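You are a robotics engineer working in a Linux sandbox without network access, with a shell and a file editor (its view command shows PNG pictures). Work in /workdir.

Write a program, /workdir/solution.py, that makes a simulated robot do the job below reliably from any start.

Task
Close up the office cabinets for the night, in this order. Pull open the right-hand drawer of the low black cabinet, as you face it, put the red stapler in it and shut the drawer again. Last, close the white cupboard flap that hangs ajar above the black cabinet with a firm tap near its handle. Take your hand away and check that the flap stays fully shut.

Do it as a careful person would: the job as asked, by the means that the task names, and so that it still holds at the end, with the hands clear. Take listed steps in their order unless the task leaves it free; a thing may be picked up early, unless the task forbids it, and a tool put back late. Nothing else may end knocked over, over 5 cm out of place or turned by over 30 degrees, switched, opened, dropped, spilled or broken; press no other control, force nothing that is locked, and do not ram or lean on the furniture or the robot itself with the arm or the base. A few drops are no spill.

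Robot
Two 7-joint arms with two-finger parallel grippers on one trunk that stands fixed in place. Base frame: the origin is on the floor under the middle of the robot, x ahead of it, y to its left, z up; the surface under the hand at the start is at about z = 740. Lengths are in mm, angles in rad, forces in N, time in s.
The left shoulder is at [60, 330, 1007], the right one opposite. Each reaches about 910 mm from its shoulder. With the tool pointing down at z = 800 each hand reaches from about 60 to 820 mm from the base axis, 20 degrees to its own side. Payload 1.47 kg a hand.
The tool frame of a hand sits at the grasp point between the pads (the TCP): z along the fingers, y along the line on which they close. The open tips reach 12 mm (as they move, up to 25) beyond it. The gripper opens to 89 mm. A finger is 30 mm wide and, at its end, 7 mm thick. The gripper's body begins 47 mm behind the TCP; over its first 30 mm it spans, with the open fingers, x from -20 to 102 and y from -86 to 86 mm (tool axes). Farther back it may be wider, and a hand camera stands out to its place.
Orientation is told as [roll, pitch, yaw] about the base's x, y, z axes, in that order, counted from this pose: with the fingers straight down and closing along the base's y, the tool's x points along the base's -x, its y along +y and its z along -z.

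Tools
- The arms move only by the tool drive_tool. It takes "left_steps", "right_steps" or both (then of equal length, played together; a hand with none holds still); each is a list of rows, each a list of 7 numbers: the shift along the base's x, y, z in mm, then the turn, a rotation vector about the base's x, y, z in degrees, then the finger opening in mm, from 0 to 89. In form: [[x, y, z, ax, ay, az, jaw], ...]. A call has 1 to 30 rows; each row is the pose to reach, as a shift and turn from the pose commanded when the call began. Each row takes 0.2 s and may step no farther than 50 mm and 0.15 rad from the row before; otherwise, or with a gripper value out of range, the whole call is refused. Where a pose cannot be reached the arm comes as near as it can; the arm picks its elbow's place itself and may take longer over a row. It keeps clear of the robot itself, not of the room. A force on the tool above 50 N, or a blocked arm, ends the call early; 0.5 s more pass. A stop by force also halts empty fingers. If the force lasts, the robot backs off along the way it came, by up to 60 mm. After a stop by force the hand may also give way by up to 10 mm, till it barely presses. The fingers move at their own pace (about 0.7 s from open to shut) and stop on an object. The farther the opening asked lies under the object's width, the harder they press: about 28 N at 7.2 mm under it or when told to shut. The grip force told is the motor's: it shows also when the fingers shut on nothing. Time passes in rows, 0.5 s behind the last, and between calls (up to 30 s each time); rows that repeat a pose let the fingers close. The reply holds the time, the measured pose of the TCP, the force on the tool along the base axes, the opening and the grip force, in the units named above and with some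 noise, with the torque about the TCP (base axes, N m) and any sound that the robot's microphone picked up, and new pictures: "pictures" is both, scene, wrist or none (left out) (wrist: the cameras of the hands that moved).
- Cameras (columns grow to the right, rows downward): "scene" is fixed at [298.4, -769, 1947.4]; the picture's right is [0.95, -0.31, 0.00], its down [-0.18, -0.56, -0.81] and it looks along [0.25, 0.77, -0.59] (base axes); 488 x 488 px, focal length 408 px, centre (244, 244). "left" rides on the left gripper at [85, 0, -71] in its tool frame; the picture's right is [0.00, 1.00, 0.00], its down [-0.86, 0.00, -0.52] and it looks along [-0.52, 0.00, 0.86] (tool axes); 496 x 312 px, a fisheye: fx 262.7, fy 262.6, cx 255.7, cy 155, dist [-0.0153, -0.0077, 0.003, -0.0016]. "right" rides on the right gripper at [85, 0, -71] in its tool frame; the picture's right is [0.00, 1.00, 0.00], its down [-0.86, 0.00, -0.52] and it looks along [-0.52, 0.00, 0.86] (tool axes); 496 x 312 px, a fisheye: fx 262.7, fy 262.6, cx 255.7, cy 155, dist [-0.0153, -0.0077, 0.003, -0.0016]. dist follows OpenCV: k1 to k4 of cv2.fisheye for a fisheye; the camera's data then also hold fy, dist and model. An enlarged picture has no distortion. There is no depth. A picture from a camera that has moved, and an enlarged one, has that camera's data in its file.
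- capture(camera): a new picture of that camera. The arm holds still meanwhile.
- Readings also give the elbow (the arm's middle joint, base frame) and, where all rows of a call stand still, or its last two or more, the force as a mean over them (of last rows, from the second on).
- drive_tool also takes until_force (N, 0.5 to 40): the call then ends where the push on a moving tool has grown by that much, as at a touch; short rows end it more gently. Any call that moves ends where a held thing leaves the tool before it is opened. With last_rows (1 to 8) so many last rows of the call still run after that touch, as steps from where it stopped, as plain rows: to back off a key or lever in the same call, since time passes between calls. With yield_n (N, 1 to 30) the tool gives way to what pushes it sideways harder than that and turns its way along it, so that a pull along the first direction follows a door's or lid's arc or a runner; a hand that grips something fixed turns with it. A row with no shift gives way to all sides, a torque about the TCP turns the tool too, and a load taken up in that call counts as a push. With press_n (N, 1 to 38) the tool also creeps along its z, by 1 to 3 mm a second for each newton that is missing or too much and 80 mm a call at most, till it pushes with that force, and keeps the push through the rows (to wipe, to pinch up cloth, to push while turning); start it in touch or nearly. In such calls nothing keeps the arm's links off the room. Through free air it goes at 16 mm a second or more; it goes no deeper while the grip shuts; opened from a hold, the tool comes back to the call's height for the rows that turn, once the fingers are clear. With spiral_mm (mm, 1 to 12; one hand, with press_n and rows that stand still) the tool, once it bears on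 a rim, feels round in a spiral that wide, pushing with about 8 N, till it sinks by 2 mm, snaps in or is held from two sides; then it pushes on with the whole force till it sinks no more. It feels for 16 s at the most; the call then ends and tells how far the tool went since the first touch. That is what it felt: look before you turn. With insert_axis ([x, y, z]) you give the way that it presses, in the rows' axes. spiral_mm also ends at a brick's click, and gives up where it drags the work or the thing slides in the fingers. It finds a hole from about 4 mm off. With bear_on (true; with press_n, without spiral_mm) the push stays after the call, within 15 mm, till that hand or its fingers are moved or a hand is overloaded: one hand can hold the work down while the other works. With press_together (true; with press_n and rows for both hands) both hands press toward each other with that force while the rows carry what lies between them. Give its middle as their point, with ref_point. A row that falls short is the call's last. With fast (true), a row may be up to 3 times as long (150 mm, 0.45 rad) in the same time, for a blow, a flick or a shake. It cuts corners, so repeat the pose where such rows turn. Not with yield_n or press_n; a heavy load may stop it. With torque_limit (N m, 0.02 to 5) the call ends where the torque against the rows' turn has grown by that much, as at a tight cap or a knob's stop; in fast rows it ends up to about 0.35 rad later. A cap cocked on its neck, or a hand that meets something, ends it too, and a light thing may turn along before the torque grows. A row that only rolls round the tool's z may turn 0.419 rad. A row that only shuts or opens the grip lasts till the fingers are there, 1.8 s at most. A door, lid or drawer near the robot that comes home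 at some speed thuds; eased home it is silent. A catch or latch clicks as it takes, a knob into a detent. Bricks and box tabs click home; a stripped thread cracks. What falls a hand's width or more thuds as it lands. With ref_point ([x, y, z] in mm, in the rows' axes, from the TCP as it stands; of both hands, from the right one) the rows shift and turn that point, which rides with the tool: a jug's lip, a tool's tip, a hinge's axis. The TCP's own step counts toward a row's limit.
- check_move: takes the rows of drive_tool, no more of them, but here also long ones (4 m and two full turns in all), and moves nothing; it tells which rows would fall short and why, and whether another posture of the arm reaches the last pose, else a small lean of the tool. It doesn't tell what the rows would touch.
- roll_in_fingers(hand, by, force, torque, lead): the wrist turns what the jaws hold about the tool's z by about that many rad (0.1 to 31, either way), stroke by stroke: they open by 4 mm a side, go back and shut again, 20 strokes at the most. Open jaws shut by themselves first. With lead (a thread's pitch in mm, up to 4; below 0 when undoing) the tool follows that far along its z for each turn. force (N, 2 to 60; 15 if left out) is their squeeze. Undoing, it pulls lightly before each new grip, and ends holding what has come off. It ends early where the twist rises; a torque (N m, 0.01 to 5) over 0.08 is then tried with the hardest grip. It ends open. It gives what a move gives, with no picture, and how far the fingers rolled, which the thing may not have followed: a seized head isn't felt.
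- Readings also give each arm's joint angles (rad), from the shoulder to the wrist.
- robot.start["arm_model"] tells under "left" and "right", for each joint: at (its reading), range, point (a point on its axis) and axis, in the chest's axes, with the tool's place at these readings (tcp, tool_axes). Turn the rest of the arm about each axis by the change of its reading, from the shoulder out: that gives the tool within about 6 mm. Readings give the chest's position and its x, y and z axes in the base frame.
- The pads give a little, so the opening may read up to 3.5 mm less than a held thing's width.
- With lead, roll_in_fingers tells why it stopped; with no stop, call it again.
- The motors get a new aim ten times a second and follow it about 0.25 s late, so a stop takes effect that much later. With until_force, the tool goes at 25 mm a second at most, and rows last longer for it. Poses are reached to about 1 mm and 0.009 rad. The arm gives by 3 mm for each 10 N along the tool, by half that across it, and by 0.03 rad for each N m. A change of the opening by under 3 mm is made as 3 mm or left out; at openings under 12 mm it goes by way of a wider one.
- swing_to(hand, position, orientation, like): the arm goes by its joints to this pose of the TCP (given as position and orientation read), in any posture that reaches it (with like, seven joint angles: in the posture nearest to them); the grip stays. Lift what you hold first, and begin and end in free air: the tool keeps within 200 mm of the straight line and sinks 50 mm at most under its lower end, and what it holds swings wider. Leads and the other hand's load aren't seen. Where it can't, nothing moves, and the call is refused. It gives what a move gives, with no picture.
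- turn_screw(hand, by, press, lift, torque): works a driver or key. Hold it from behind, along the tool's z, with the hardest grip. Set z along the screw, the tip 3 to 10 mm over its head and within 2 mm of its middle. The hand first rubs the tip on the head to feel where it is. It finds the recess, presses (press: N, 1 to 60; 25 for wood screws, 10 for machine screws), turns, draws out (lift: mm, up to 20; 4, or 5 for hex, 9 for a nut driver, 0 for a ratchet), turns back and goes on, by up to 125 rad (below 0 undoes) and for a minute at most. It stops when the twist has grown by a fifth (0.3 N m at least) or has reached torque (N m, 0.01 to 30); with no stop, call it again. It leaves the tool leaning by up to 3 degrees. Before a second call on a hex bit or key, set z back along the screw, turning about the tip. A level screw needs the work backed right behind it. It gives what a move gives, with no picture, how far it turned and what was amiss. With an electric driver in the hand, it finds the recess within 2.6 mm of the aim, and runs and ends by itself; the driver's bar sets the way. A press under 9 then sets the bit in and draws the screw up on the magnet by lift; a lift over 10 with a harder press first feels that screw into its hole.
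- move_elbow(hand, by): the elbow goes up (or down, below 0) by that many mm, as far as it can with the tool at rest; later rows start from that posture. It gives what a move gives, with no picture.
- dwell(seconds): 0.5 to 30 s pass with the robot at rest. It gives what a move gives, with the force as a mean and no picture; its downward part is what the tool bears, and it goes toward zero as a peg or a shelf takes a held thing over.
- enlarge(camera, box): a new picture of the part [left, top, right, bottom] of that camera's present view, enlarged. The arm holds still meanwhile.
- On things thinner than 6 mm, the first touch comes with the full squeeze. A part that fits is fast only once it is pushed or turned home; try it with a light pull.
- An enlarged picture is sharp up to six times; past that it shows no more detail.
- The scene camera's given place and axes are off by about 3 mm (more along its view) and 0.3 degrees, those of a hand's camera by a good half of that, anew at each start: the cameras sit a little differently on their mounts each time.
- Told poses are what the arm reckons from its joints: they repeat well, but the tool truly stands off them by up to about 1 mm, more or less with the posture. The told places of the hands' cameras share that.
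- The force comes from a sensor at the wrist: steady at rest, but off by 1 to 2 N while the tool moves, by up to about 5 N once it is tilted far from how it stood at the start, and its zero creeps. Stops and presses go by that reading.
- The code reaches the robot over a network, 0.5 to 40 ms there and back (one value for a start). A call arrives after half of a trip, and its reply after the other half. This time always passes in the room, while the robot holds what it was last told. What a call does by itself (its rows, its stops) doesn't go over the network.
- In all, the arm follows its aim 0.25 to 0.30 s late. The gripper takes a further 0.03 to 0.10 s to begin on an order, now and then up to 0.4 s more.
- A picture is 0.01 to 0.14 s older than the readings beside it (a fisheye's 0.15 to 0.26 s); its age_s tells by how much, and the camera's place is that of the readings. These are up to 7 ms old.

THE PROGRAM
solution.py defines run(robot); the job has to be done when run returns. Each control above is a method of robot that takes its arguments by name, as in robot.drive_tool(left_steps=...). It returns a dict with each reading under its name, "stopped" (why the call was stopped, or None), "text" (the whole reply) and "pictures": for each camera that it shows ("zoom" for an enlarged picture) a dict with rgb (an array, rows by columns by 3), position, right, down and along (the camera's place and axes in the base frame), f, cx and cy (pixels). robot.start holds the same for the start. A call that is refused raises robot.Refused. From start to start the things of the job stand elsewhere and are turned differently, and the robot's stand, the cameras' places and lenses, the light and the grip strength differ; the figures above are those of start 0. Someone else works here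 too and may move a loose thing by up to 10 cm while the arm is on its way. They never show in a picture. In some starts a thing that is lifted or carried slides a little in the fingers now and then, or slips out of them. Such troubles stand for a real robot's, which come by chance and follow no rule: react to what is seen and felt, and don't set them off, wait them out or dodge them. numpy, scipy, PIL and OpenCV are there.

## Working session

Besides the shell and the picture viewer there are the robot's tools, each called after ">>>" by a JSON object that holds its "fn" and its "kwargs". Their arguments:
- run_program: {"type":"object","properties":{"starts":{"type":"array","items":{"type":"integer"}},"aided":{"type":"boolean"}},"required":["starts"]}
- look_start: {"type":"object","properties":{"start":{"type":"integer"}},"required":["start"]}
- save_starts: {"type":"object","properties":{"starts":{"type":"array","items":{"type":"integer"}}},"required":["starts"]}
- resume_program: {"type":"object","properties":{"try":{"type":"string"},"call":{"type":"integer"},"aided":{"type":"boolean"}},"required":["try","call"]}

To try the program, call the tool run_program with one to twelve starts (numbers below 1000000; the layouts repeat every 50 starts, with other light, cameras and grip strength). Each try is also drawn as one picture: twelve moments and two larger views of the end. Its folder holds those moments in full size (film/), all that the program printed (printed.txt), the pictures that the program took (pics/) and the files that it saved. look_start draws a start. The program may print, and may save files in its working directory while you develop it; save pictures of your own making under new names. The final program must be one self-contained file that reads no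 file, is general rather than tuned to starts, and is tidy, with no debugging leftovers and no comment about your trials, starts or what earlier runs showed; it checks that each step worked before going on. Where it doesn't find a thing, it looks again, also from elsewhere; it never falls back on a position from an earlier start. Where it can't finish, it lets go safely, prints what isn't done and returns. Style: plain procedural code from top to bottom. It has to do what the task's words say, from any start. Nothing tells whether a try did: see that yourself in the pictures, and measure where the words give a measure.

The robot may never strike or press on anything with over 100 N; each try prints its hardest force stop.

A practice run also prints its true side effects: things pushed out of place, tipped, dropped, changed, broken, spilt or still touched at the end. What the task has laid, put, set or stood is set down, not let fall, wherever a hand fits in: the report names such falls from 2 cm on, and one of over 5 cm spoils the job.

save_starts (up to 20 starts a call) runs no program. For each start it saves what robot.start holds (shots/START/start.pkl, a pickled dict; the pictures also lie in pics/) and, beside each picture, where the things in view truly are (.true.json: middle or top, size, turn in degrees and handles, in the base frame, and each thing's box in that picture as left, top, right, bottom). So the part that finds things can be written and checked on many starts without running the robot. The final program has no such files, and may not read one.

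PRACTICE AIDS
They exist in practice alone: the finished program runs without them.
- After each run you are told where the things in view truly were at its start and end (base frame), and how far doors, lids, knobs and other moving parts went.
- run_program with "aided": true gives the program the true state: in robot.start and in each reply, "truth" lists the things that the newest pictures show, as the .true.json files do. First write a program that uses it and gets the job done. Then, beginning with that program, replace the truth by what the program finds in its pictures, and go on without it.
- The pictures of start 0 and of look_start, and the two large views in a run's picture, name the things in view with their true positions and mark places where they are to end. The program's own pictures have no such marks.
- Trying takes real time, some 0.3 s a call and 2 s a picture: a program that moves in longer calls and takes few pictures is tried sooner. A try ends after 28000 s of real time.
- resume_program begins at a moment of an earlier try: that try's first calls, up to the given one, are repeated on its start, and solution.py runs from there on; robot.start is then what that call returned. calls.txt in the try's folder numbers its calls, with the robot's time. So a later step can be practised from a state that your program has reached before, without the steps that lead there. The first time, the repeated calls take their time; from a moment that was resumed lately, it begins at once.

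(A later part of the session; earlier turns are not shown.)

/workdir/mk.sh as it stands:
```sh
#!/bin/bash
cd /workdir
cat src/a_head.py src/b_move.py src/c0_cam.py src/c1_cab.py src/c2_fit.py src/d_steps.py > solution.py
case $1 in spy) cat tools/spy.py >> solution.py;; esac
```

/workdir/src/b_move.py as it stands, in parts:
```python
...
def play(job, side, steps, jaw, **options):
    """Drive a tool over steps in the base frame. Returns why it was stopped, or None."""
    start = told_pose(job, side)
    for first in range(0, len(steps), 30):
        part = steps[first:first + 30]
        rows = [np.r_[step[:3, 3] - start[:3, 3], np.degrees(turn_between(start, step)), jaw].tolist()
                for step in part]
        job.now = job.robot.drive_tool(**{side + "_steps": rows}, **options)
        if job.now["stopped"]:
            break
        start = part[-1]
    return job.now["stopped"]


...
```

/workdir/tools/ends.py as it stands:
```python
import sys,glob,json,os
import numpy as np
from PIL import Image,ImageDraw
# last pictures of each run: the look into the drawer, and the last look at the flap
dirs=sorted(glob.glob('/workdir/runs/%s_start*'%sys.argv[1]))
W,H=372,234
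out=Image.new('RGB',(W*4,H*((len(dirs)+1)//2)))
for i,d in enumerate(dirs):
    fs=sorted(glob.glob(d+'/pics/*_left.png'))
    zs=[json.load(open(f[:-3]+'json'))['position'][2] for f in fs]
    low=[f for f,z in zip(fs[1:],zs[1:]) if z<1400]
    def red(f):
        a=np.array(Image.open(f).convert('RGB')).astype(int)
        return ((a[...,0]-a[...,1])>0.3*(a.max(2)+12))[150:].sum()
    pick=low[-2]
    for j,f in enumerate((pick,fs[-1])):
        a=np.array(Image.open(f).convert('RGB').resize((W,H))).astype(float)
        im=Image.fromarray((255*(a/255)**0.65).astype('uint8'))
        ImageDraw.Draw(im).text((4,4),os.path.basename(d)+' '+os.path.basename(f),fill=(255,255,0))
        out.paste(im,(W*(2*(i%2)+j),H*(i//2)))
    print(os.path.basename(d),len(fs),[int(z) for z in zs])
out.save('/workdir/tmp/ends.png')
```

View /workdir/tmp/ends.png

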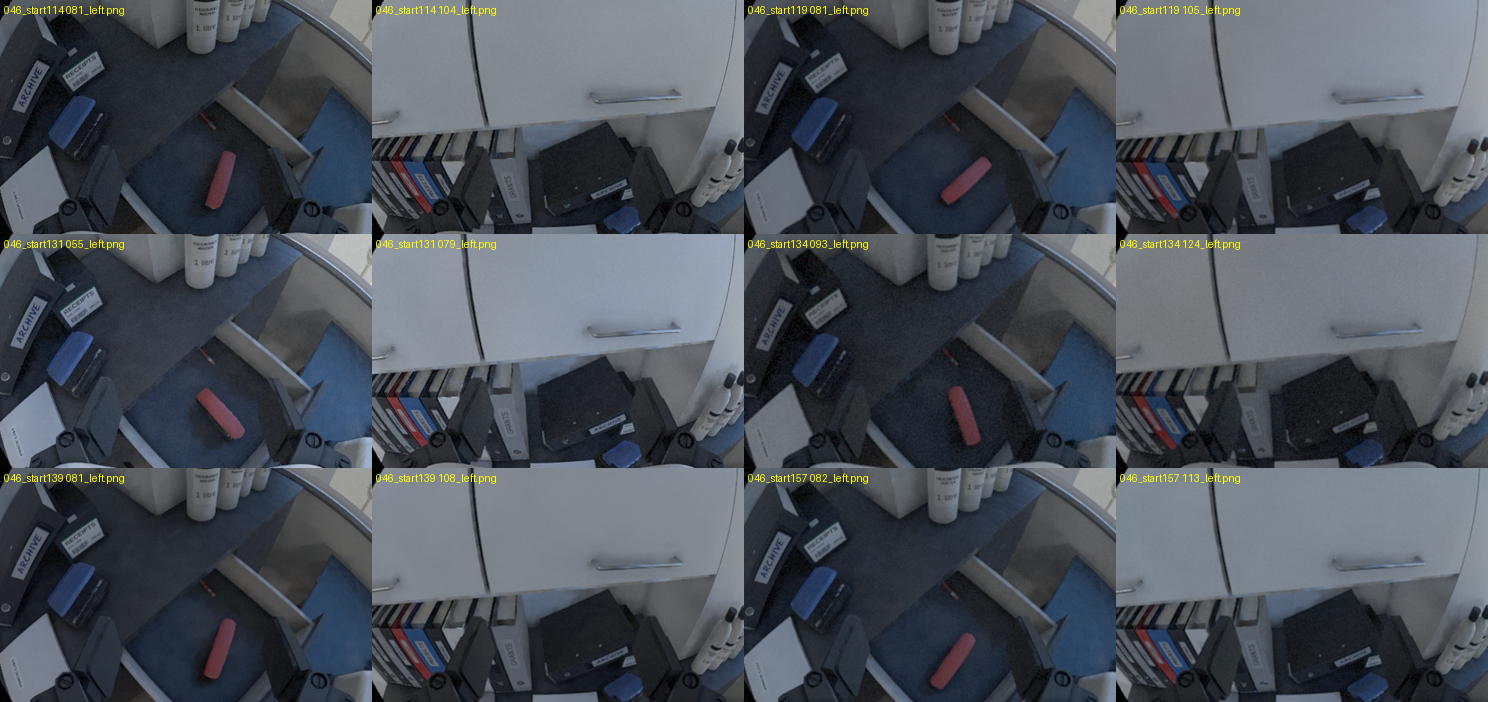

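>>> {"fn": "run_program", "kwargs": {"starts": [40,41,42,43,44,45,46,47,48,49]}}

```text
start 40: the program ran to its end; ended at 123 s after 64 calls; force stops 0; side effects: none; picture: runs/047_start40/film.png
truly, at the start (base frame, mm): right base drawer middle [864.0, 174.0, 841.0], slid to 0.0 (shut 0.0, open 374.0); stapler middle [826.0, 117.0, 971.0], turned -16.0 degrees; right cupboard flap middle [687.0, 285.0, 1580.0], turned to 20.0 degrees (shut 0.0, open 85.0); price list middle [544.0, 375.0, 959.0], turned 39.0 degrees; colour meter middle [442.0, -397.0, 855.0], turned -105.0 degrees; service log middle [283.0, 636.0, 961.0], turned 45.0 degrees; hole punch lever middle [710.0, 252.0, 1013.0], turned to -0.0 degrees (shut 0.0, open 16.0)
truly, at the end (base frame, mm): right base drawer middle [864.0, 174.0, 841.0], slid to -0.0 (shut 0.0, open 374.0); right cupboard flap middle [737.0, 335.0, 1571.0], turned to 0.1 degrees (shut 0.0, open 85.0); mains cable spool middle [417.0, -785.0, 925.0], turned -135.0 degrees
truly, parts that move: right base drawer slides from 0 (shut) to 374 (open) mm: 0 at the start, 0 to 297.7 on the way, -0 at the end; right cupboard flap turns from 0 (shut) to 85 (open) degrees: 20 at the start, 0.1 to 20 on the way, 0.1 at the end; hole punch lever turns from 0 (shut) to 16 (open) degrees: -0 at the start, -0 to -0 on the way, -0 at the end; stapler arm turns from 0 (shut) to 9 (open) degrees: -0 at the start, -0 to -0 on the way, -0 at the end; middle base drawer slides from 0 (shut) to 374 (open) mm: 0 at the start, 0 to 0 on the way, 0 at the end; right base door turns from 0 (shut) to 100 (open) degrees: 0 at the start, 0 to 0 on the way, 0 at the end
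Done: the stapler is in the shut drawer, and the flap stays shut.

start 41: the program ran to its end; ended at 207 s after 144 calls; force stops 0; side effects: none; picture: runs/047_start41/film.png
truly, at the start (base frame, mm): right base drawer middle [438.0, 684.0, 841.0], slid to 0.0 (shut 0.0, open 374.0); stapler middle [467.0, 529.0, 971.0], turned 19.0 degrees; right cupboard flap middle [234.0, 638.0, 1580.0], turned to 20.0 degrees (shut 0.0, open 85.0); stapler arm middle [468.0, 529.0, 996.0], turned to -0.0 degrees (shut 0.0, open 9.0); hole punch lever middle [274.0, 630.0, 1013.0], turned to -0.0 degrees (shut 0.0, open 16.0); hole punch middle [270.0, 640.0, 974.0], turned 20.0 degrees; sealed deionised water bottle middle [630.0, 630.0, 1110.0], turned -30.0 degrees
truly, at the end (base frame, mm): right base drawer middle [438.0, 684.0, 841.0], slid to 0.0 (shut 0.0, open 374.0); right cupboard flap middle [234.0, 709.0, 1571.0], turned to -0.0 degrees (shut 0.0, open 85.0)
truly, parts that move: right base drawer slides from 0 (shut) to 374 (open) mm: 0 at the start, 0 to 297.9 on the way, 0 at the end; right cupboard flap turns from 0 (shut) to 85 (open) degrees: 20 at the start, -0 to 20 on the way, -0 at the end; stapler arm turns from 0 (shut) to 9 (open) degrees: -0 at the start, -0 to -0 on the way, -0 at the end; hole punch lever turns from 0 (shut) to 16 (open) degrees: -0 at the start, -0 to -0 on the way, -0 at the end; middle base drawer slides from 0 (shut) to 374 (open) mm: 0 at the start, 0 to 0 on the way, 0 at the end; right base door turns from 0 (shut) to 100 (open) degrees: 0 at the start, 0 to 0 on the way, 0 at the end
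Done: the stapler is in the shut drawer, and the flap stays shut.

start 42: the program ran to its end; ended at 149 s after 88 calls; force stops 1, the hardest at 50 N; side effects: none; picture: runs/047_start42/film.png
truly, at the start (base frame, mm): right base drawer middle [864.0, 174.0, 841.0], slid to 0.0 (shut 0.0, open 374.0); stapler middle [825.0, 62.0, 971.0], turned -157.0 degrees; right cupboard flap middle [687.0, 285.0, 1580.0], turned to 20.0 degrees (shut 0.0, open 85.0); price list middle [544.0, 375.0, 959.0], turned 39.0 degrees; colour meter middle [442.0, -397.0, 855.0], turned -105.0 degrees; service log middle [283.0, 636.0, 961.0], turned 45.0 degrees; hole punch lever middle [710.0, 252.0, 1013.0], turned to -0.0 degrees (shut 0.0, open 16.0)
truly, at the end (base frame, mm): right base drawer middle [864.0, 174.0, 841.0], slid to 0.0 (shut 0.0, open 374.0); right cupboard flap middle [737.0, 336.0, 1571.0], turned to 0.0 degrees (shut 0.0, open 85.0); mains cable spool middle [417.0, -785.0, 925.0], turned -135.0 degrees
truly, parts that move: right base drawer slides from 0 (shut) to 374 (open) mm: 0 at the start, 0 to 296.2 on the way, 0 at the end; right cupboard flap turns from 0 (shut) to 85 (open) degrees: 20 at the start, -0 to 20 on the way, 0 at the end; hole punch lever turns from 0 (shut) to 16 (open) degrees: -0 at the start, -0 to -0 on the way, -0 at the end; stapler arm turns from 0 (shut) to 9 (open) degrees: -0 at the start, -0 to 1.7 on the way, -0 at the end; middle base drawer slides from 0 (shut) to 374 (open) mm: 0 at the start, 0 to 0 on the way, 0 at the end; right base door turns from 0 (shut) to 100 (open) degrees: 0 at the start, 0 to 0 on the way, 0 at the end
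Done: the stapler is in the shut drawer, and the flap stays shut.

start 43: the program ran to its end; ended at 150 s after 87 calls; force stops 0; side effects: none; picture: runs/047_start43/film.png
truly, at the start (base frame, mm): right base drawer middle [864.0, 174.0, 841.0], slid to 0.0 (shut 0.0, open 374.0); stapler middle [827.0, 91.0, 971.0], turned -114.0 degrees; right cupboard flap middle [687.0, 285.0, 1580.0], turned to 20.0 degrees (shut 0.0, open 85.0); price list middle [544.0, 375.0, 959.0], turned 39.0 degrees; colour meter middle [442.0, -397.0, 855.0], turned -105.0 degrees; service log middle [283.0, 636.0, 961.0], turned 45.0 degrees; hole punch lever middle [710.0, 252.0, 1013.0], turned to -0.0 degrees (shut 0.0, open 16.0)
truly, at the end (base frame, mm): right base drawer middle [864.0, 174.0, 841.0], slid to 0.0 (shut 0.0, open 374.0); right cupboard flap middle [737.0, 335.0, 1571.0], turned to 0.2 degrees (shut 0.0, open 85.0); mains cable spool middle [417.0, -785.0, 925.0], turned -135.0 degrees
truly, parts that move: right base drawer slides from 0 (shut) to 374 (open) mm: 0 at the start, 0 to 295.6 on the way, 0 at the end; right cupboard flap turns from 0 (shut) to 85 (open) degrees: 20 at the start, 0.2 to 20 on the way, 0.2 at the end; hole punch lever turns from 0 (shut) to 16 (open) degrees: -0 at the start, -0 to -0 on the way, -0 at the end; stapler arm turns from 0 (shut) to 9 (open) degrees: -0 at the start, -0 to -0 on the way, -0 at the end; middle base drawer slides from 0 (shut) to 374 (open) mm: 0 at the start, 0 to 0 on the way, 0 at the end; right base door turns from 0 (shut) to 100 (open) degrees: 0 at the start, 0 to 0 on the way, 0 at the end
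Done: the stapler is in the shut drawer, and the flap stays shut.

start 44: the program ran to its end; ended at 131 s after 69 calls; force stops 0; side effects: none; picture: runs/047_start44/film.png
truly, at the start (base frame, mm): right base drawer middle [828.0, 138.0, 841.0], slid to 0.0 (shut 0.0, open 374.0); stapler middle [803.0, 79.0, 971.0], turned -57.0 degrees; right cupboard flap middle [652.0, 250.0, 1580.0], turned to 20.0 degrees (shut 0.0, open 85.0); price list middle [509.0, 339.0, 959.0], turned 39.0 degrees; service log middle [247.0, 601.0, 961.0], turned 45.0 degrees; colour meter middle [407.0, -432.0, 855.0], turned -105.0 degrees; grants binder middle [594.0, 608.0, 1112.0], turned -45.0 degrees; leases binder middle [547.0, 655.0, 1112.0], turned -45.0 degrees; hole punch lever middle [674.0, 217.0, 1013.0], turned to -0.0 degrees (shut 0.0, open 16.0); travel binder middle [501.0, 701.0, 1112.0], turned -45.0 degrees; middle base drawer middle [516.0, 451.0, 841.0], slid to 0.0 (shut 0.0, open 374.0)
truly, at the end (base frame, mm): right base drawer middle [828.0, 138.0, 841.0], slid to 0.0 (shut 0.0, open 374.0); right cupboard flap middle [702.0, 300.0, 1571.0], turned to 0.0 degrees (shut 0.0, open 85.0); colour meter middle [407.0, -432.0, 855.0], turned -105.0 degrees; mains cable spool middle [382.0, -820.0, 925.0], turned -135.0 degrees
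truly, parts that move: right base drawer slides from 0 (shut) to 374 (open) mm: 0 at the start, 0 to 296.1 on the way, 0 at the end; right cupboard flap turns from 0 (shut) to 85 (open) degrees: 20 at the start, 0 to 20 on the way, 0 at the end; hole punch lever turns from 0 (shut) to 16 (open) degrees: -0 at the start, -0 to -0 on the way, -0 at the end; middle base drawer slides from 0 (shut) to 374 (open) mm: 0 at the start, 0 to 0 on the way, 0 at the end; stapler arm turns from 0 (shut) to 9 (open) degrees: -0 at the start, -0 to 0.7 on the way, -0 at the end; right base door turns from 0 (shut) to 100 (open) degrees: 0 at the start, 0 to 0 on the way, 0 at the end
Done: the stapler is in the shut drawer, and the flap stays shut.

start 45: the program ran to its end; ended at 141 s after 86 calls; force stops 0; side effects: none; picture: runs/047_start45/film.png
truly, at the start (base frame, mm): right base drawer middle [899.0, 138.0, 841.0], slid to 0.0 (shut 0.0, open 374.0); stapler middle [847.0, 17.0, 971.0], turned -56.0 degrees; right cupboard flap middle [722.0, 250.0, 1580.0], turned to 20.0 degrees (shut 0.0, open 85.0); price list middle [580.0, 339.0, 959.0], turned 39.0 degrees; service log middle [318.0, 601.0, 961.0], turned 45.0 degrees; colour meter middle [477.0, -432.0, 855.0], turned -105.0 degrees
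truly, at the end (base frame, mm): right base drawer middle [899.0, 138.0, 841.0], slid to -0.0 (shut 0.0, open 374.0); right cupboard flap middle [773.0, 300.0, 1571.0], turned to 0.0 degrees (shut 0.0, open 85.0)
truly, parts that move: right base drawer slides from 0 (shut) to 374 (open) mm: 0 at the start, 0 to 295.7 on the way, -0 at the end; right cupboard flap turns from 0 (shut) to 85 (open) degrees: 20 at the start, 0 to 20 on the way, 0 at the end; stapler arm turns from 0 (shut) to 9 (open) degrees: -0 at the start, -0 to -0 on the way, -0 at the end; hole punch lever turns from 0 (shut) to 16 (open) degrees: -0 at the start, -0 to -0 on the way, -0 at the end; middle base drawer slides from 0 (shut) to 374 (open) mm: 0 at the start, 0 to 0 on the way, 0 at the end; right base door turns from 0 (shut) to 100 (open) degrees: 0 at the start, 0 to 0 on the way, 0 at the end
Done: the stapler is in the shut drawer, and the flap stays shut.

start 46: the program ran to its end; ended at 119 s after 63 calls; force stops 0; side effects: none; picture: runs/047_start46/film.png
truly, at the start (base frame, mm): right base drawer middle [864.0, 174.0, 841.0], slid to 0.0 (shut 0.0, open 374.0); stapler middle [815.0, 102.0, 971.0], turned 12.0 degrees; right cupboard flap middle [687.0, 285.0, 1580.0], turned to 20.0 degrees (shut 0.0, open 85.0); price list middle [544.0, 375.0, 959.0], turned 39.0 degrees; colour meter middle [442.0, -397.0, 855.0], turned -105.0 degrees; service log middle [283.0, 636.0, 961.0], turned 45.0 degrees; hole punch lever middle [710.0, 252.0, 1013.0], turned to -0.0 degrees (shut 0.0, open 16.0)
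truly, at the end (base frame, mm): right base drawer middle [864.0, 174.0, 841.0], slid to -0.0 (shut 0.0, open 374.0); right cupboard flap middle [737.0, 336.0, 1571.0], turned to -0.0 degrees (shut 0.0, open 85.0); mains cable spool middle [417.0, -785.0, 925.0], turned -135.0 degrees
truly, parts that move: right base drawer slides from 0 (shut) to 374 (open) mm: 0 at the start, 0 to 296 on the way, -0 at the end; right cupboard flap turns from 0 (shut) to 85 (open) degrees: 20 at the start, -0 to 20 on the way, -0 at the end; hole punch lever turns from 0 (shut) to 16 (open) degrees: -0 at the start, -0 to -0 on the way, -0 at the end; stapler arm turns from 0 (shut) to 9 (open) degrees: -0 at the start, -0 to -0 on the way, -0 at the end; middle base drawer slides from 0 (shut) to 374 (open) mm: 0 at the start, 0 to 0 on the way, 0 at the end; right base door turns from 0 (shut) to 100 (open) degrees: 0 at the start, 0 to 0 on the way, 0 at the end
Done: the stapler is in the shut drawer, and the flap stays shut.

start 47: the program ran to its end; ended at 147 s after 87 calls; force stops 0; side effects: none; picture: runs/047_start47/film.png
truly, at the start (base frame, mm): right base drawer middle [899.0, 138.0, 841.0], slid to 0.0 (shut 0.0, open 374.0); stapler middle [863.0, 27.0, 971.0], turned -89.0 degrees; right cupboard flap middle [722.0, 250.0, 1580.0], turned to 20.0 degrees (shut 0.0, open 85.0); price list middle [580.0, 339.0, 959.0], turned 39.0 degrees; service log middle [318.0, 601.0, 961.0], turned 45.0 degrees; colour meter middle [477.0, -432.0, 855.0], turned -105.0 degrees
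truly, at the end (base frame, mm): right base drawer middle [899.0, 138.0, 841.0], slid to 0.0 (shut 0.0, open 374.0); right cupboard flap middle [773.0, 300.0, 1571.0], turned to -0.0 degrees (shut 0.0, open 85.0)
truly, parts that move: right base drawer slides from 0 (shut) to 374 (open) mm: 0 at the start, 0 to 296.8 on the way, 0 at the end; right cupboard flap turns from 0 (shut) to 85 (open) degrees: 20 at the start, -0 to 20 on the way, -0 at the end; hole punch lever turns from 0 (shut) to 16 (open) degrees: -0 at the start, -0 to -0 on the way, -0 at the end; stapler arm turns from 0 (shut) to 9 (open) degrees: -0 at the start, -0 to -0 on the way, -0 at the end; middle base drawer slides from 0 (shut) to 374 (open) mm: 0 at the start, 0 to 0 on the way, 0 at the end; right base door turns from 0 (shut) to 100 (open) degrees: 0 at the start, 0 to 0 on the way, 0 at the end
Done: the stapler is in the shut drawer, and the flap stays shut.

start 48: the program ran to its end; ended at 143 s after 85 calls; force stops 0; side effects: none; picture: runs/047_start48/film.png
truly, at the start (base frame, mm): right base drawer middle [864.0, 174.0, 841.0], slid to 0.0 (shut 0.0, open 374.0); stapler middle [819.0, 103.0, 971.0], turned -54.0 degrees; right cupboard flap middle [687.0, 285.0, 1580.0], turned to 20.0 degrees (shut 0.0, open 85.0); price list middle [544.0, 375.0, 959.0], turned 39.0 degrees; colour meter middle [442.0, -397.0, 855.0], turned -105.0 degrees; service log middle [283.0, 636.0, 961.0], turned 45.0 degrees; hole punch lever middle [710.0, 252.0, 1013.0], turned to -0.0 degrees (shut 0.0, open 16.0)
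truly, at the end (base frame, mm): right base drawer middle [864.0, 174.0, 841.0], slid to -0.0 (shut 0.0, open 374.0); right cupboard flap middle [737.0, 336.0, 1571.0], turned to 0.0 degrees (shut 0.0, open 85.0); mains cable spool middle [417.0, -785.0, 925.0], turned -135.0 degrees
truly, parts that move: right base drawer slides from 0 (shut) to 374 (open) mm: 0 at the start, 0 to 295.9 on the way, -0 at the end; right cupboard flap turns from 0 (shut) to 85 (open) degrees: 20 at the start, 0 to 20 on the way, 0 at the end; hole punch lever turns from 0 (shut) to 16 (open) degrees: -0 at the start, -0 to -0 on the way, -0 at the end; stapler arm turns from 0 (shut) to 9 (open) degrees: -0 at the start, -0 to -0 on the way, -0 at the end; middle base drawer slides from 0 (shut) to 374 (open) mm: 0 at the start, 0 to 0 on the way, 0 at the end; right base door turns from 0 (shut) to 100 (open) degrees: 0 at the start, 0 to 0 on the way, 0 at the end
Done: the stapler is in the shut drawer, and the flap stays shut.

start 49: the program ran to its end; ended at 146 s after 87 calls; force stops 0; side effects: none; picture: runs/047_start49/film.png
truly, at the start (base frame, mm): right base drawer middle [899.0, 138.0, 841.0], slid to 0.0 (shut 0.0, open 374.0); stapler middle [862.0, 37.0, 971.0], turned -71.0 degrees; right cupboard flap middle [722.0, 250.0, 1580.0], turned to 20.0 degrees (shut 0.0, open 85.0); price list middle [580.0, 339.0, 959.0], turned 39.0 degrees; service log middle [318.0, 601.0, 961.0], turned 45.0 degrees; colour meter middle [477.0, -432.0, 855.0], turned -105.0 degrees
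truly, at the end (base frame, mm): right base drawer middle [899.0, 138.0, 841.0], slid to -0.0 (shut 0.0, open 374.0); right cupboard flap middle [773.0, 300.0, 1571.0], turned to 0.0 degrees (shut 0.0, open 85.0)
truly, parts that move: right base drawer slides from 0 (shut) to 374 (open) mm: 0 at the start, 0 to 294.8 on the way, -0 at the end; right cupboard flap turns from 0 (shut) to 85 (open) degrees: 20 at the start, 0 to 20 on the way, 0 at the end; hole punch lever turns from 0 (shut) to 16 (open) degrees: -0 at the start, -0 to -0 on the way, -0 at the end; stapler arm turns from 0 (shut) to 9 (open) degrees: -0 at the start, -0 to -0 on the way, -0 at the end; middle base drawer slides from 0 (shut) to 374 (open) mm: 0 at the start, 0 to 0 on the way, 0 at the end; right base door turns from 0 (shut) to 100 (open) degrees: 0 at the start, 0 to 0 on the way, 0 at the end
Done: the stapler is in the shut drawer, and the flap stays shut.
```

```bash
cd /workdir && python3 tools/ends.py 047; for s in 40 43 42; do echo == $s; tail -n 14 runs/047_start$s/calls.txt | tr '\n' ';'; echo; done; echo; cat runs/047_start41/calls.txt | tr '\n' ';' | sed 's/drive_tool/D/g; s/dwell/w/g; s/capture/c/g'; grep -h "cupboard flap turns" -r runs/*/ 2>/dev/null | head -n 3; ls runs/047_start43
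```

```text
047_start40 13 [1300, 1298, 1297, 1298, 1183, 1127, 1088, 1088, 1099, 1298, 1298, 1574, 1574]
047_start41 35 [1299, 1298, 1298, 1299, 1164, 1107, 1062, 1062, 1073, 1299, 1165, 1107, 1062, 1061, 1073, 1298, 1164, 1107, 1062, 1062, 1074, 1298, 1164, 1106, 1165, 1299, 1183, 1129, 1088, 1089, 1101, 1298, 1298, 1574, 1574]
047_start42 19 [1299, 1298, 1298, 1298, 1190, 1140, 1112, 1112, 1124, 1298, 1179, 1128, 1088, 1089, 1101, 1298, 1298, 1573, 1574]
047_start43 19 [1299, 1298, 1298, 1298, 1183, 1131, 1094, 1094, 1107, 1297, 1184, 1127, 1089, 1089, 1101, 1298, 1298, 1574, 1574]
047_start44 14 [1299, 1298, 1298, 1298, 1187, 1134, 1098, 1099, 1111, 1298, 1298, 1574, 1574, 1574]
047_start45 19 [1299, 1298, 1298, 1298, 1188, 1141, 1110, 1111, 1122, 1298, 1179, 1128, 1089, 1089, 1100, 1298, 1299, 1574, 1575]
047_start46 13 [1299, 1298, 1298, 1298, 1184, 1127, 1089, 1091, 1102, 1297, 1298, 1574, 1573]
047_start47 19 [1299, 1298, 1298, 1298, 1152, 1106, 1075, 1075, 1087, 1298, 1184, 1130, 1092, 1092, 1104, 1298, 1298, 1573, 1574]
047_start48 19 [1299, 1298, 1298, 1298, 1196, 1141, 1102, 1102, 1114, 1298, 1176, 1120, 1078, 1078, 1089, 1297, 1298, 1574, 1573]
047_start49 19 [1299, 1298, 1298, 1298, 1177, 1131, 1100, 1100, 1112, 1298, 1182, 1128, 1089, 1089, 1100, 1299, 1299, 1574, 1575]
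== 40
51 103.1 s drive_tool;52 105.9 s drive_tool;53 106.9 s dwell;54 106.9 s capture;55 107.7 s drive_tool;56 110.4 s drive_tool;57 111.5 s dwell;58 111.5 s capture;59 114.0 s drive_tool;60 117.2 s drive_tool;61 119.7 s dwell;62 121.6 s drive_tool;63 122.6 s dwell;64 122.6 s capture;
== 43
74 130.1 s drive_tool;75 132.9 s drive_tool;76 133.9 s dwell;77 133.9 s capture;78 134.7 s drive_tool;79 138.2 s drive_tool;80 139.2 s dwell;81 139.3 s capture;82 141.8 s drive_tool;83 144.6 s drive_tool;84 147.1 s dwell;85 149.0 s drive_tool;86 150.0 s dwell;87 150.0 s capture;
== 42
75 133.2 s drive_tool;76 134.2 s dwell;77 134.3 s capture;78 135.1 s drive_tool;79 137.9 s drive_tool;80 138.9 s dwell;81 138.9 s capture;82 140.7 s drive_tool;83 142.3 s drive_tool;84 143.9 s drive_tool;85 146.4 s dwell;86 148.2 s drive_tool;87 149.2 s dwell;88 149.2 s capture;

1 2.2 s D;2 2.2 s c;3 9.9 s D;4 10.7 s D;5 11.7 s w;6 11.7 s c;7 12.6 s D;8 15.4 s D;9 17.9 s D;10 19.5 s D;11 32.0 s D;12 33.8 s D;13 35.8 s D;14 36.6 s D;15 39.4 s D;16 40.4 s w;17 40.4 s c;18 42.2 s D;19 43.4 s swing_to;20 44.1 s D;21 45.1 s w;22 45.1 s c;23 50.6 s D;24 51.6 s w;25 51.6 s c;26 54.6 s D;27 55.6 s w;28 55.6 s c;29 58.0 s D;30 59.0 s w;31 59.0 s c;32 60.6 s D;33 61.6 s w;34 61.6 s c;35 62.5 s D;36 63.5 s w;37 63.5 s c;38 64.9 s D;39 66.5 s D;40 67.7 s D;41 70.0 s D;42 70.8 s D;43 71.8 s w;44 71.8 s c;45 74.3 s D;46 75.3 s w;47 75.3 s c;48 78.2 s D;49 79.2 s w;50 79.2 s c;51 81.7 s D;52 82.7 s w;53 82.7 s c;54 84.3 s D;55 85.3 s w;56 85.3 s c;57 86.1 s D;58 87.1 s w;59 87.1 s c;60 88.6 s D;61 90.2 s D;62 91.3 s D;63 93.5 s D;64 94.3 s D;65 95.3 s w;66 95.3 s c;67 97.8 s D;68 98.8 s w;69 98.8 s c;70 101.7 s D;71 102.7 s w;72 102.7 s c;73 105.2 s D;74 106.2 s w;75 106.2 s c;76 108.0 s D;77 109.0 s w;78 109.0 s c;79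 109.8 s D;80 110.8 s w;81 110.8 s c;82 112.2 s D;83 113.8 s D;84 115.2 s D;85 117.4 s D;86 118.1 s D;87 119.1 s w;88 119.1 s c;89 121.5 s D;90 122.5 s w;91 122.5 s c;92 125.5 s D;93 126.5 s w;94 126.5 s c;95 127.5 s D;96 128.5 s w;97 128.5 s c;98 130.8 s D;99 131.6 s D;100 132.6 s w;101 132.6 s c;102 134.8 s D;103 135.8 s w;104 135.8 s c;105 138.7 s D;106 139.7 s w;107 139.7 s c;108 142.2 s D;109 143.2 s w;110 143.2 s c;111 144.8 s D;112 145.8 s w;113 145.8 s c;114 146.6 s D;115 147.6 s w;116 147.6 s c;117 150.8 s D;118 155.0 s D;119 156.6 s D;120 157.9 s D;121 159.9 s D;122 160.6 s D;123 161.6 s w;124 161.6 s c;125 165.9 s D;126 168.5 s D;127 170.0 s D;128 183.1 s D;129 184.7 s D;130 186.7 s D;131 189.4 s D;132 190.4 s w;133 190.4 s c;134 191.2 s D;135 192.4 s swing_to;136 195.2 s D;137 196.2 s w;138 196.2 s c;139 198.8 s D;140 201.2 s D;141 203.7 s w;142 206.3 s D;143 207.3 s w;144 207.3 s c;calls.txt
film
film.png
pics
printed.txt
solution.py
```

View /workdir/tmp/ends.png

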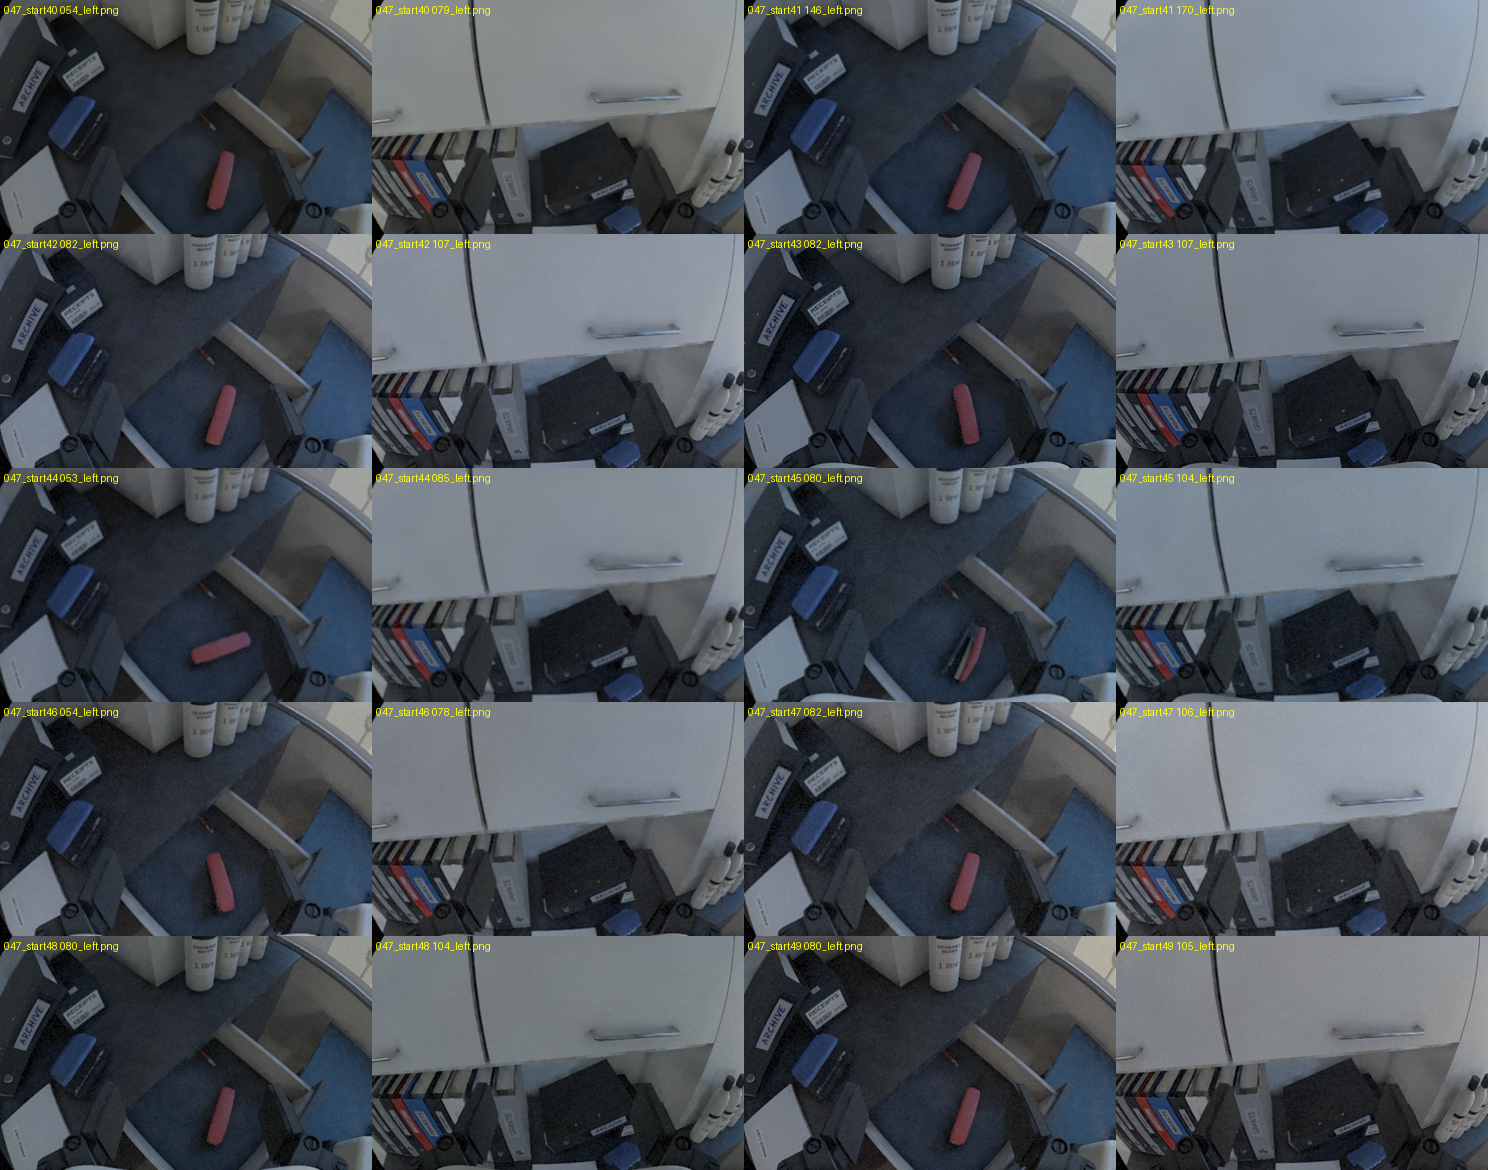

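```bash
cd /workdir && cat runs/047_start45/calls.txt | tr '\n' ';' | sed 's/drive_tool/D/g; s/dwell/w/g; s/capture/c/g'; echo; cat tools/strip.py; python3 tools/strip.py runs/047_start41 3 33 tmp/s41.png; ./mk.sh; cat >> solution.py <<'EOF'


def run(robot):
    print(robot.start["text"][:900])
    for _ in range(2):
        robot.dwell(seconds=30)
EOF
```

```text
1 2.2 s D;2 2.2 s c;3 9.2 s D;4 10.2 s w;5 10.2 s c;6 11.3 s D;7 14.3 s D;8 16.9 s D;9 18.5 s D;10 31.0 s D;11 33.0 s D;12 35.0 s D;13 35.7 s D;14 38.5 s D;15 39.6 s w;16 39.6 s c;17 41.5 s D;18 42.3 s D;19 43.4 s w;20 43.4 s c;21 47.0 s D;22 48.1 s w;23 48.1 s c;24 50.9 s D;25 51.9 s w;26 51.9 s c;27 54.4 s D;28 55.4 s w;29 55.5 s c;30 57.1 s D;31 58.1 s w;32 58.2 s c;33 59.0 s D;34 60.0 s w;35 60.1 s c;36 62.5 s D;37 64.0 s D;38 65.6 s D;39 67.1 s D;40 68.9 s D;41 70.3 s swing_to;42 71.1 s D;43 72.1 s w;44 72.2 s c;45 74.2 s D;46 75.0 s D;47 76.0 s w;48 76.0 s c;49 78.8 s D;50 79.9 s w;51 79.9 s c;52 82.3 s D;53 83.4 s w;54 83.4 s c;55 85.0 s D;56 86.1 s w;57 86.1 s c;58 87.1 s D;59 88.2 s w;60 88.2 s c;61 91.2 s D;62 92.9 s D;63 94.5 s D;64 96.0 s D;65 96.8 s D;66 97.8 s w;67 97.9 s c;68 101.2 s D;69 103.8 s D;70 105.3 s D;71 118.8 s D;72 120.2 s D;73 122.3 s D;74 125.1 s D;75 126.2 s w;76 126.2 s c;77 127.0 s D;78 130.0 s D;79 131.0 s w;80 131.1 s c;81 133.0 s D;82 135.4 s D;83 137.9 s w;84 139.7 s D;85 140.7 s w;86 140.8 s c;
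import sys,glob,os
import numpy as np
from PIL import Image,ImageDraw
d=sys.argv[1]; a0,a1=int(sys.argv[2]),int(sys.argv[3])
fs=sorted(glob.glob('/workdir/runs/%s/pics/*_left.png'%d))[a0:a1]
W,H=248,156; n=6
out=Image.new('RGB',(W*n,H*((len(fs)+n-1)//n)))
for i,f in enumerate(fs):
    a=np.array(Image.open(f).convert('RGB').resize((W,H))).astype(float)
    im=Image.fromarray((255*(a/255)**0.65).astype('uint8'))
    ImageDraw.Draw(im).text((4,4),d[4:]+' '+os.path.basename(f)[:3],fill=(255,255,0))
    out.paste(im,(W*(i%n),H*(i//n)))
out.save(sys.argv[4])Traceback (most recent call last):
    fh = fp.fileno()
         ^^^^^^^^^
AttributeError: '_idat' object has no attribute 'fileno'

During handling of the above exception, another exception occurred:

Traceback (most recent call last):
  File "/workdir/tools/strip.py", line 13, in <module>
    out.save(sys.argv[4])
    ~~~~~~~~^^^^^^^^^^^^^
ValueError: cannot write empty image
```

>>> {"fn": "resume_program", "kwargs": {"try": "047_start43", "call": 83}}

```text
start 43: the program ran to its end; ended at 206 s after 2 calls; force stops 0; side effects: none; picture: runs/048_start43/film.png
truly, at the start (base frame, mm): right base drawer middle [864.0, 174.0, 841.0], slid to 0.0 (shut 0.0, open 374.0); stapler middle [827.0, 91.0, 971.0], turned -114.0 degrees; right cupboard flap middle [687.0, 285.0, 1580.0], turned to 20.0 degrees (shut 0.0, open 85.0); price list middle [544.0, 375.0, 959.0], turned 39.0 degrees; colour meter middle [442.0, -397.0, 855.0], turned -105.0 degrees; service log middle [283.0, 636.0, 961.0], turned 45.0 degrees; hole punch lever middle [710.0, 252.0, 1013.0], turned to -0.0 degrees (shut 0.0, open 16.0)
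truly, at the end (base frame, mm): right base drawer middle [864.0, 174.0, 841.0], slid to 0.0 (shut 0.0, open 374.0); stapler middle [855.0, 159.0, 828.0], turned -168.0 degrees; right cupboard flap middle [737.0, 335.0, 1571.0], turned to 0.2 degrees (shut 0.0, open 85.0); mains cable spool middle [417.0, -785.0, 925.0], turned -135.0 degrees
truly, parts that move: right base drawer slides from 0 (shut) to 374 (open) mm: 0 at the start, 0 to 295.6 on the way, 0 at the end; right cupboard flap turns from 0 (shut) to 85 (open) degrees: 20 at the start, 0.2 to 20 on the way, 0.2 at the end; hole punch lever turns from 0 (shut) to 16 (open) degrees: -0 at the start, -0 to -0 on the way, -0 at the end; stapler arm turns from 0 (shut) to 9 (open) degrees: -0 at the start, -0 to -0 on the way, -0 at the end; middle base drawer slides from 0 (shut) to 374 (open) mm: 0 at the start, 0 to 0 on the way, 0 at the end; right base door turns from 0 (shut) to 100 (open) degrees: 0 at the start, 0 to 0 on the way, 0 at the end
t: 144.6
left_position: [614.4, 233.1, 1491.9]
left_orientation: [1.911, 1.569, -0.602]
left_force: [-1.7, 1.4, 0.1]
left_torque: [-0.02, 0.02, -0.31]
left_grip_width: 0.0
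left_gripper_force: 22.5
left_joint angles: [0.702, 0.003, -0.173, 1.286, -1.45, 1.173, 1.271]
left_elbow: [106.0, 303.0, 1300.1]
right_position: [231.2, -534.7, 1229.0]
right_orientation: [0.004, 0.0, -0.867]
right_force: [-0.3, 0.1, 0.1]
right_torque: [-0.02, -0.02, 0.0]
right_grip_width: 88.9
right_gripper_force: 0.0
right_joint angles: [0.696, -0.922, -0.569, 1.689, -0.559, 2.204, -2.302]
right_elbow: [-81.0, -484.1, 1218.9]
left joints allow a turn about the tool's z of: [4.189, -1.745]
chest position: [0.0, 0.1, 1007.0]
chest axes: [[1.0, 0.0, 0.0], [0.0, 1.0, 0.0], [0.0, 0.0, 1.0]]
heard: thud
```

View /workdir/tmp/s41.png

```text
The path /workdir/tmp/s41.png does not exist. Please provide a valid path.
```

```bash
cd /workdir && grep -h "fast" runs/*/trace.txt | grep -o "\[\?'heard[^]]*\]\|stopped in[^;]*" | sort | uniq -c; grep -h "fast" runs/*/trace.txt | wc -l; grep -l click runs/*/trace.txt runs/*/printed.txt | head; grep -h "measure_flap" runs/0[23]*/trace.txt | grep TRUE | sed 's/.*measure_flap #[0-9]* *//' | awk '{print $1, $NF}' | sort | uniq -c | sort -k3 -n | head -n 30; python3 tools/strip.py 047_start41 3 33 tmp/s41.png; ./mk.sh; cat >> solution.py <<'EOF'


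def run(robot):
    print([l for l in robot.start["text"].split("\n") if not l.startswith(("right", "chest"))])
EOF
```

```text
      1 ['heard: thud', 'hardest press of base, trunk or arm so far: 55 N', 'stops so far: 1']
      2 ['heard: thud', 'stops so far: 1, the hardest at 50 N']
     43 ['heard: thud']
      6 stopped in row 2 (left hand): the force on the tool passed its limit at 50 N (the readings are from  ['stops so far: 1, the hardest at 50 N']
      1 stopped in row 3 (left hand): the force on the tool passed its limit at 50 N (the readings are from  ['stops so far: 1, the hardest at 50 N']
      1 stopped in row 4 (left hand): the force on the tool passed its limit at 50 N (the readings are from  ['heard: thud', 'stops so far: 1, the hardest at 50 N']
      4 stopped in row 4 (left hand): the force on the tool passed its limit at 50 N (the readings are from  ['heard: thud', 'stops so far: 2, the hardest at 50 N']
      3 stopped in row 5 (left hand): the force on the tool passed its limit at 50 N (the readings are from  ['heard: thud', 'stops so far: 1, the hardest at 50 N']
      8 stopped in row 6 (left hand): the force on the tool passed its limit at 50 N (the readings are from  ['heard: thud', 'stops so far: 1, the hardest at 50 N']
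      2 stopped in row 6 (left hand): the force on the tool passed its limit at 50 N (the readings are from  ['stops so far: 1, the hardest at 50 N']
79
      2 0.0 -0.0
      8 0.0 0.0
      1 0.5 0.1
      1 18.25 20.0
      1 19.0 20.0
      1 19.5 20.0
      1 19.75 20.0
      1 20.25 20.0
      2 20.0 20.0
      3 19.25 20.0
```

>>> {"fn": "resume_program", "kwargs": {"try": "047_start45", "call": 61}}

```text
start 45: the program ran to its end; ended at 91 s after 0 calls; force stops 0; side effects: none; picture: runs/049_start45/film.png
truly, at the start (base frame, mm): right base drawer middle [899.0, 138.0, 841.0], slid to 0.0 (shut 0.0, open 374.0); stapler middle [847.0, 17.0, 971.0], turned -56.0 degrees; right cupboard flap middle [722.0, 250.0, 1580.0], turned to 20.0 degrees (shut 0.0, open 85.0); price list middle [580.0, 339.0, 959.0], turned 39.0 degrees; service log middle [318.0, 601.0, 961.0], turned 45.0 degrees; colour meter middle [477.0, -432.0, 855.0], turned -105.0 degrees
truly, at the end (base frame, mm): right base drawer middle [690.0, -71.0, 841.0], slid to 295.7 (shut 0.0, open 374.0); stapler middle [682.0, -81.0, 831.0], turned -31.0 degrees; inside of the right base drawer top [736.0, -25.0, 812.0], turned -45.0 degrees; right cupboard flap middle [722.0, 250.0, 1580.0], turned to 20.0 degrees (shut 0.0, open 85.0); stapler arm middle [671.0, -104.0, 830.0], turned to -0.0 degrees (shut 0.0, open 9.0); pencil middle [892.0, -24.0, 816.0], turned 38.0 degrees; hole punch lever middle [745.0, 217.0, 1013.0], turned to -0.0 degrees (shut 0.0, open 16.0); hole punch middle [750.0, 226.0, 974.0], turned -25.0 degrees; sealed deionised water bottle middle [997.0, -35.0, 1110.0], turned -75.0 degrees; sealed deionised water bottle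 middle [1047.0, -102.0, 1110.0], turned -65.0 degrees; colour meter middle [477.0, -432.0, 855.0], turned -105.0 degrees; price list middle [580.0, 339.0, 959.0], turned 39.0 degrees
truly, parts that move: right base drawer slides from 0 (shut) to 374 (open) mm: 0 at the start, 0 to 295.7 on the way, 295.7 at the end; right cupboard flap turns from 0 (shut) to 85 (open) degrees: 20 at the start, 20 to 20 on the way, 20 at the end; stapler arm turns from 0 (shut) to 9 (open) degrees: -0 at the start, -0 to -0 on the way, -0 at the end; hole punch lever turns from 0 (shut) to 16 (open) degrees: -0 at the start, -0 to -0 on the way, -0 at the end; middle base drawer slides from 0 (shut) to 374 (open) mm: 0 at the start, 0 to 0 on the way, 0 at the end; right base door turns from 0 (shut) to 100 (open) degrees: 0 at the start, 0 to 0 on the way, 0 at the end
['t: 91.2', 'left_position: [684.0, -83.0, 925.2]', 'left_orientation: [-0.014, 0.489, 2.777]', 'left_force: [0.2, -0.6, 0.5]', 'left_torque: [0.08, 0.06, 0.03]', 'left_grip_width: 0.0', 'left_gripper_force: 18.9', 'left_joint angles: [0.771, 0.71, -0.225, 1.347, 0.014, 0.625, 0.264]', 'left_elbow: [233.2, 178.2, 1195.9]', "left joints allow a turn about the tool's z of: [3.665, -3.142]", 'stopped in row 11 (left hand): the held thing left the tool; the commanded pose is now the measured one']
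```

View /workdir/tmp/s41.png

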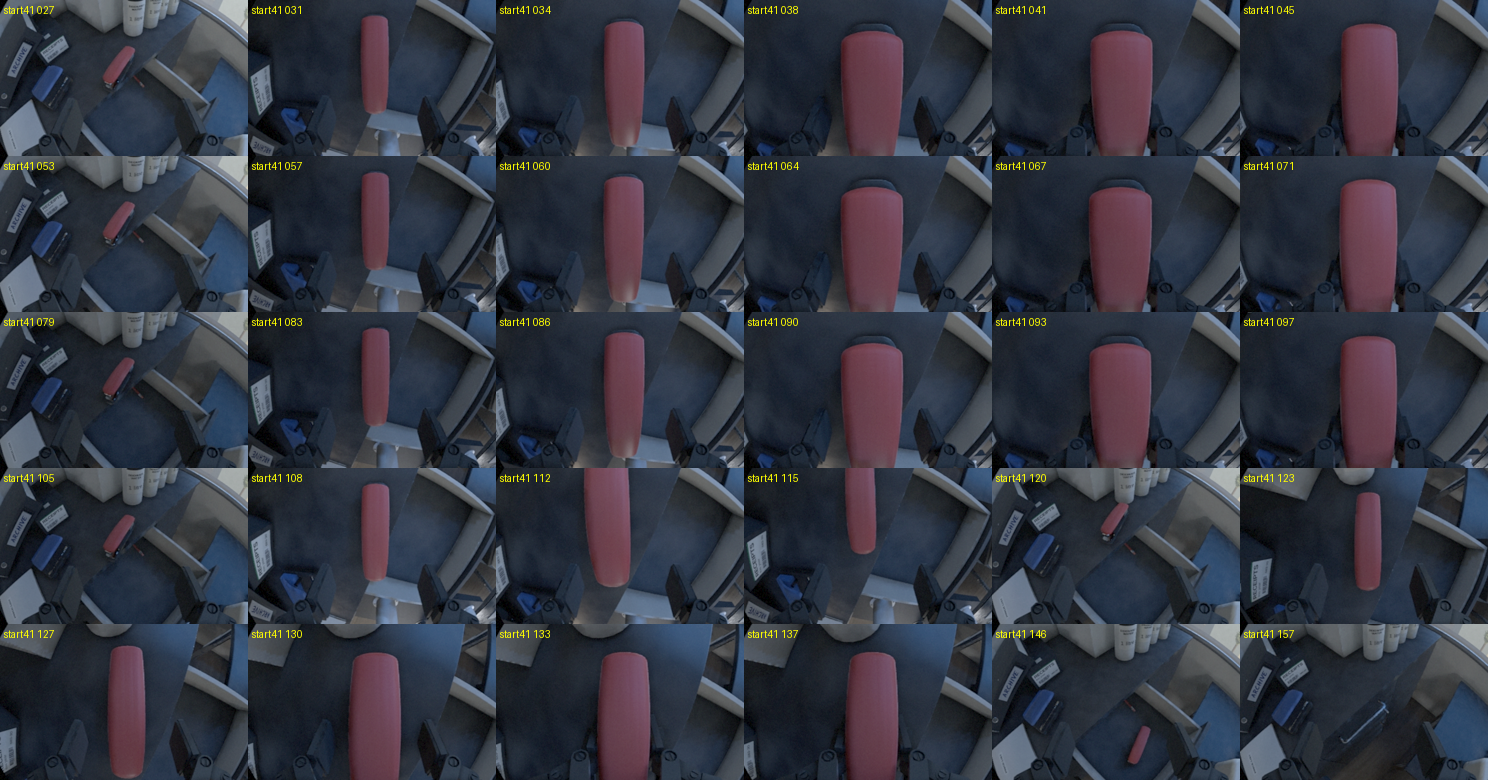

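```bash
cd /workdir && ./mk.sh spy
```

```text
(no output)
```

>>> {"fn": "run_program", "kwargs": {"starts": [41], "aided": true}}

```text
start 41: the program ran to its end; ended at 300 s after 258 calls; force stops 0; side effects: none; picture: runs/050_start41/film.png
truly, at the start (base frame, mm): right base drawer middle [438.0, 684.0, 841.0], slid to 0.0 (shut 0.0, open 374.0); stapler middle [467.0, 529.0, 971.0], turned 19.0 degrees; right cupboard flap middle [234.0, 638.0, 1580.0], turned to 20.0 degrees (shut 0.0, open 85.0); stapler arm middle [468.0, 529.0, 996.0], turned to -0.0 degrees (shut 0.0, open 9.0); hole punch lever middle [274.0, 630.0, 1013.0], turned to -0.0 degrees (shut 0.0, open 16.0); hole punch middle [270.0, 640.0, 974.0], turned 20.0 degrees; sealed deionised water bottle middle [630.0, 630.0, 1110.0], turned -30.0 degrees
truly, at the end (base frame, mm): right base drawer middle [438.0, 386.0, 841.0], slid to 297.2 (shut 0.0, open 374.0); stapler middle [470.0, 525.0, 971.0], turned 20.0 degrees; inside of the right base drawer top [438.0, 451.0, 812.0], turned 0.0 degrees; right cupboard flap middle [234.0, 638.0, 1580.0], turned to 20.0 degrees (shut 0.0, open 85.0); stapler arm middle [472.0, 526.0, 996.0], turned to -0.0 degrees (shut 0.0, open 9.0); hole punch lever middle [274.0, 630.0, 1013.0], turned to -0.0 degrees (shut 0.0, open 16.0); hole punch middle [270.0, 640.0, 974.0], turned 20.0 degrees; sealed deionised water bottle middle [630.0, 630.0, 1110.0], turned -30.0 degrees; price list middle [70.0, 600.0, 959.0], turned 84.0 degrees; sealed deionised water bottle middle [712.0, 618.0, 1110.0], turned -20.0 degrees
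truly, parts that move: right base drawer slides from 0 (shut) to 374 (open) mm: 0 at the start, 0 to 297.2 on the way, 297.2 at the end; right cupboard flap turns from 0 (shut) to 85 (open) degrees: 20 at the start, 20 to 20 on the way, 20 at the end; stapler arm turns from 0 (shut) to 9 (open) degrees: -0 at the start, -0 to -0 on the way, -0 at the end; hole punch lever turns from 0 (shut) to 16 (open) degrees: -0 at the start, -0 to -0 on the way, -0 at the end; middle base drawer slides from 0 (shut) to 374 (open) mm: 0 at the start, 0 to 0 on the way, 0 at the end; right base door turns from 0 (shut) to 100 (open) degrees: 0 at the start, 0 to 0 on the way, 0 at the end
Stopped: the stapler could not be set down in the drawer. Not done: put the stapler in the drawer, shut the drawer, tap the flap shut.
```

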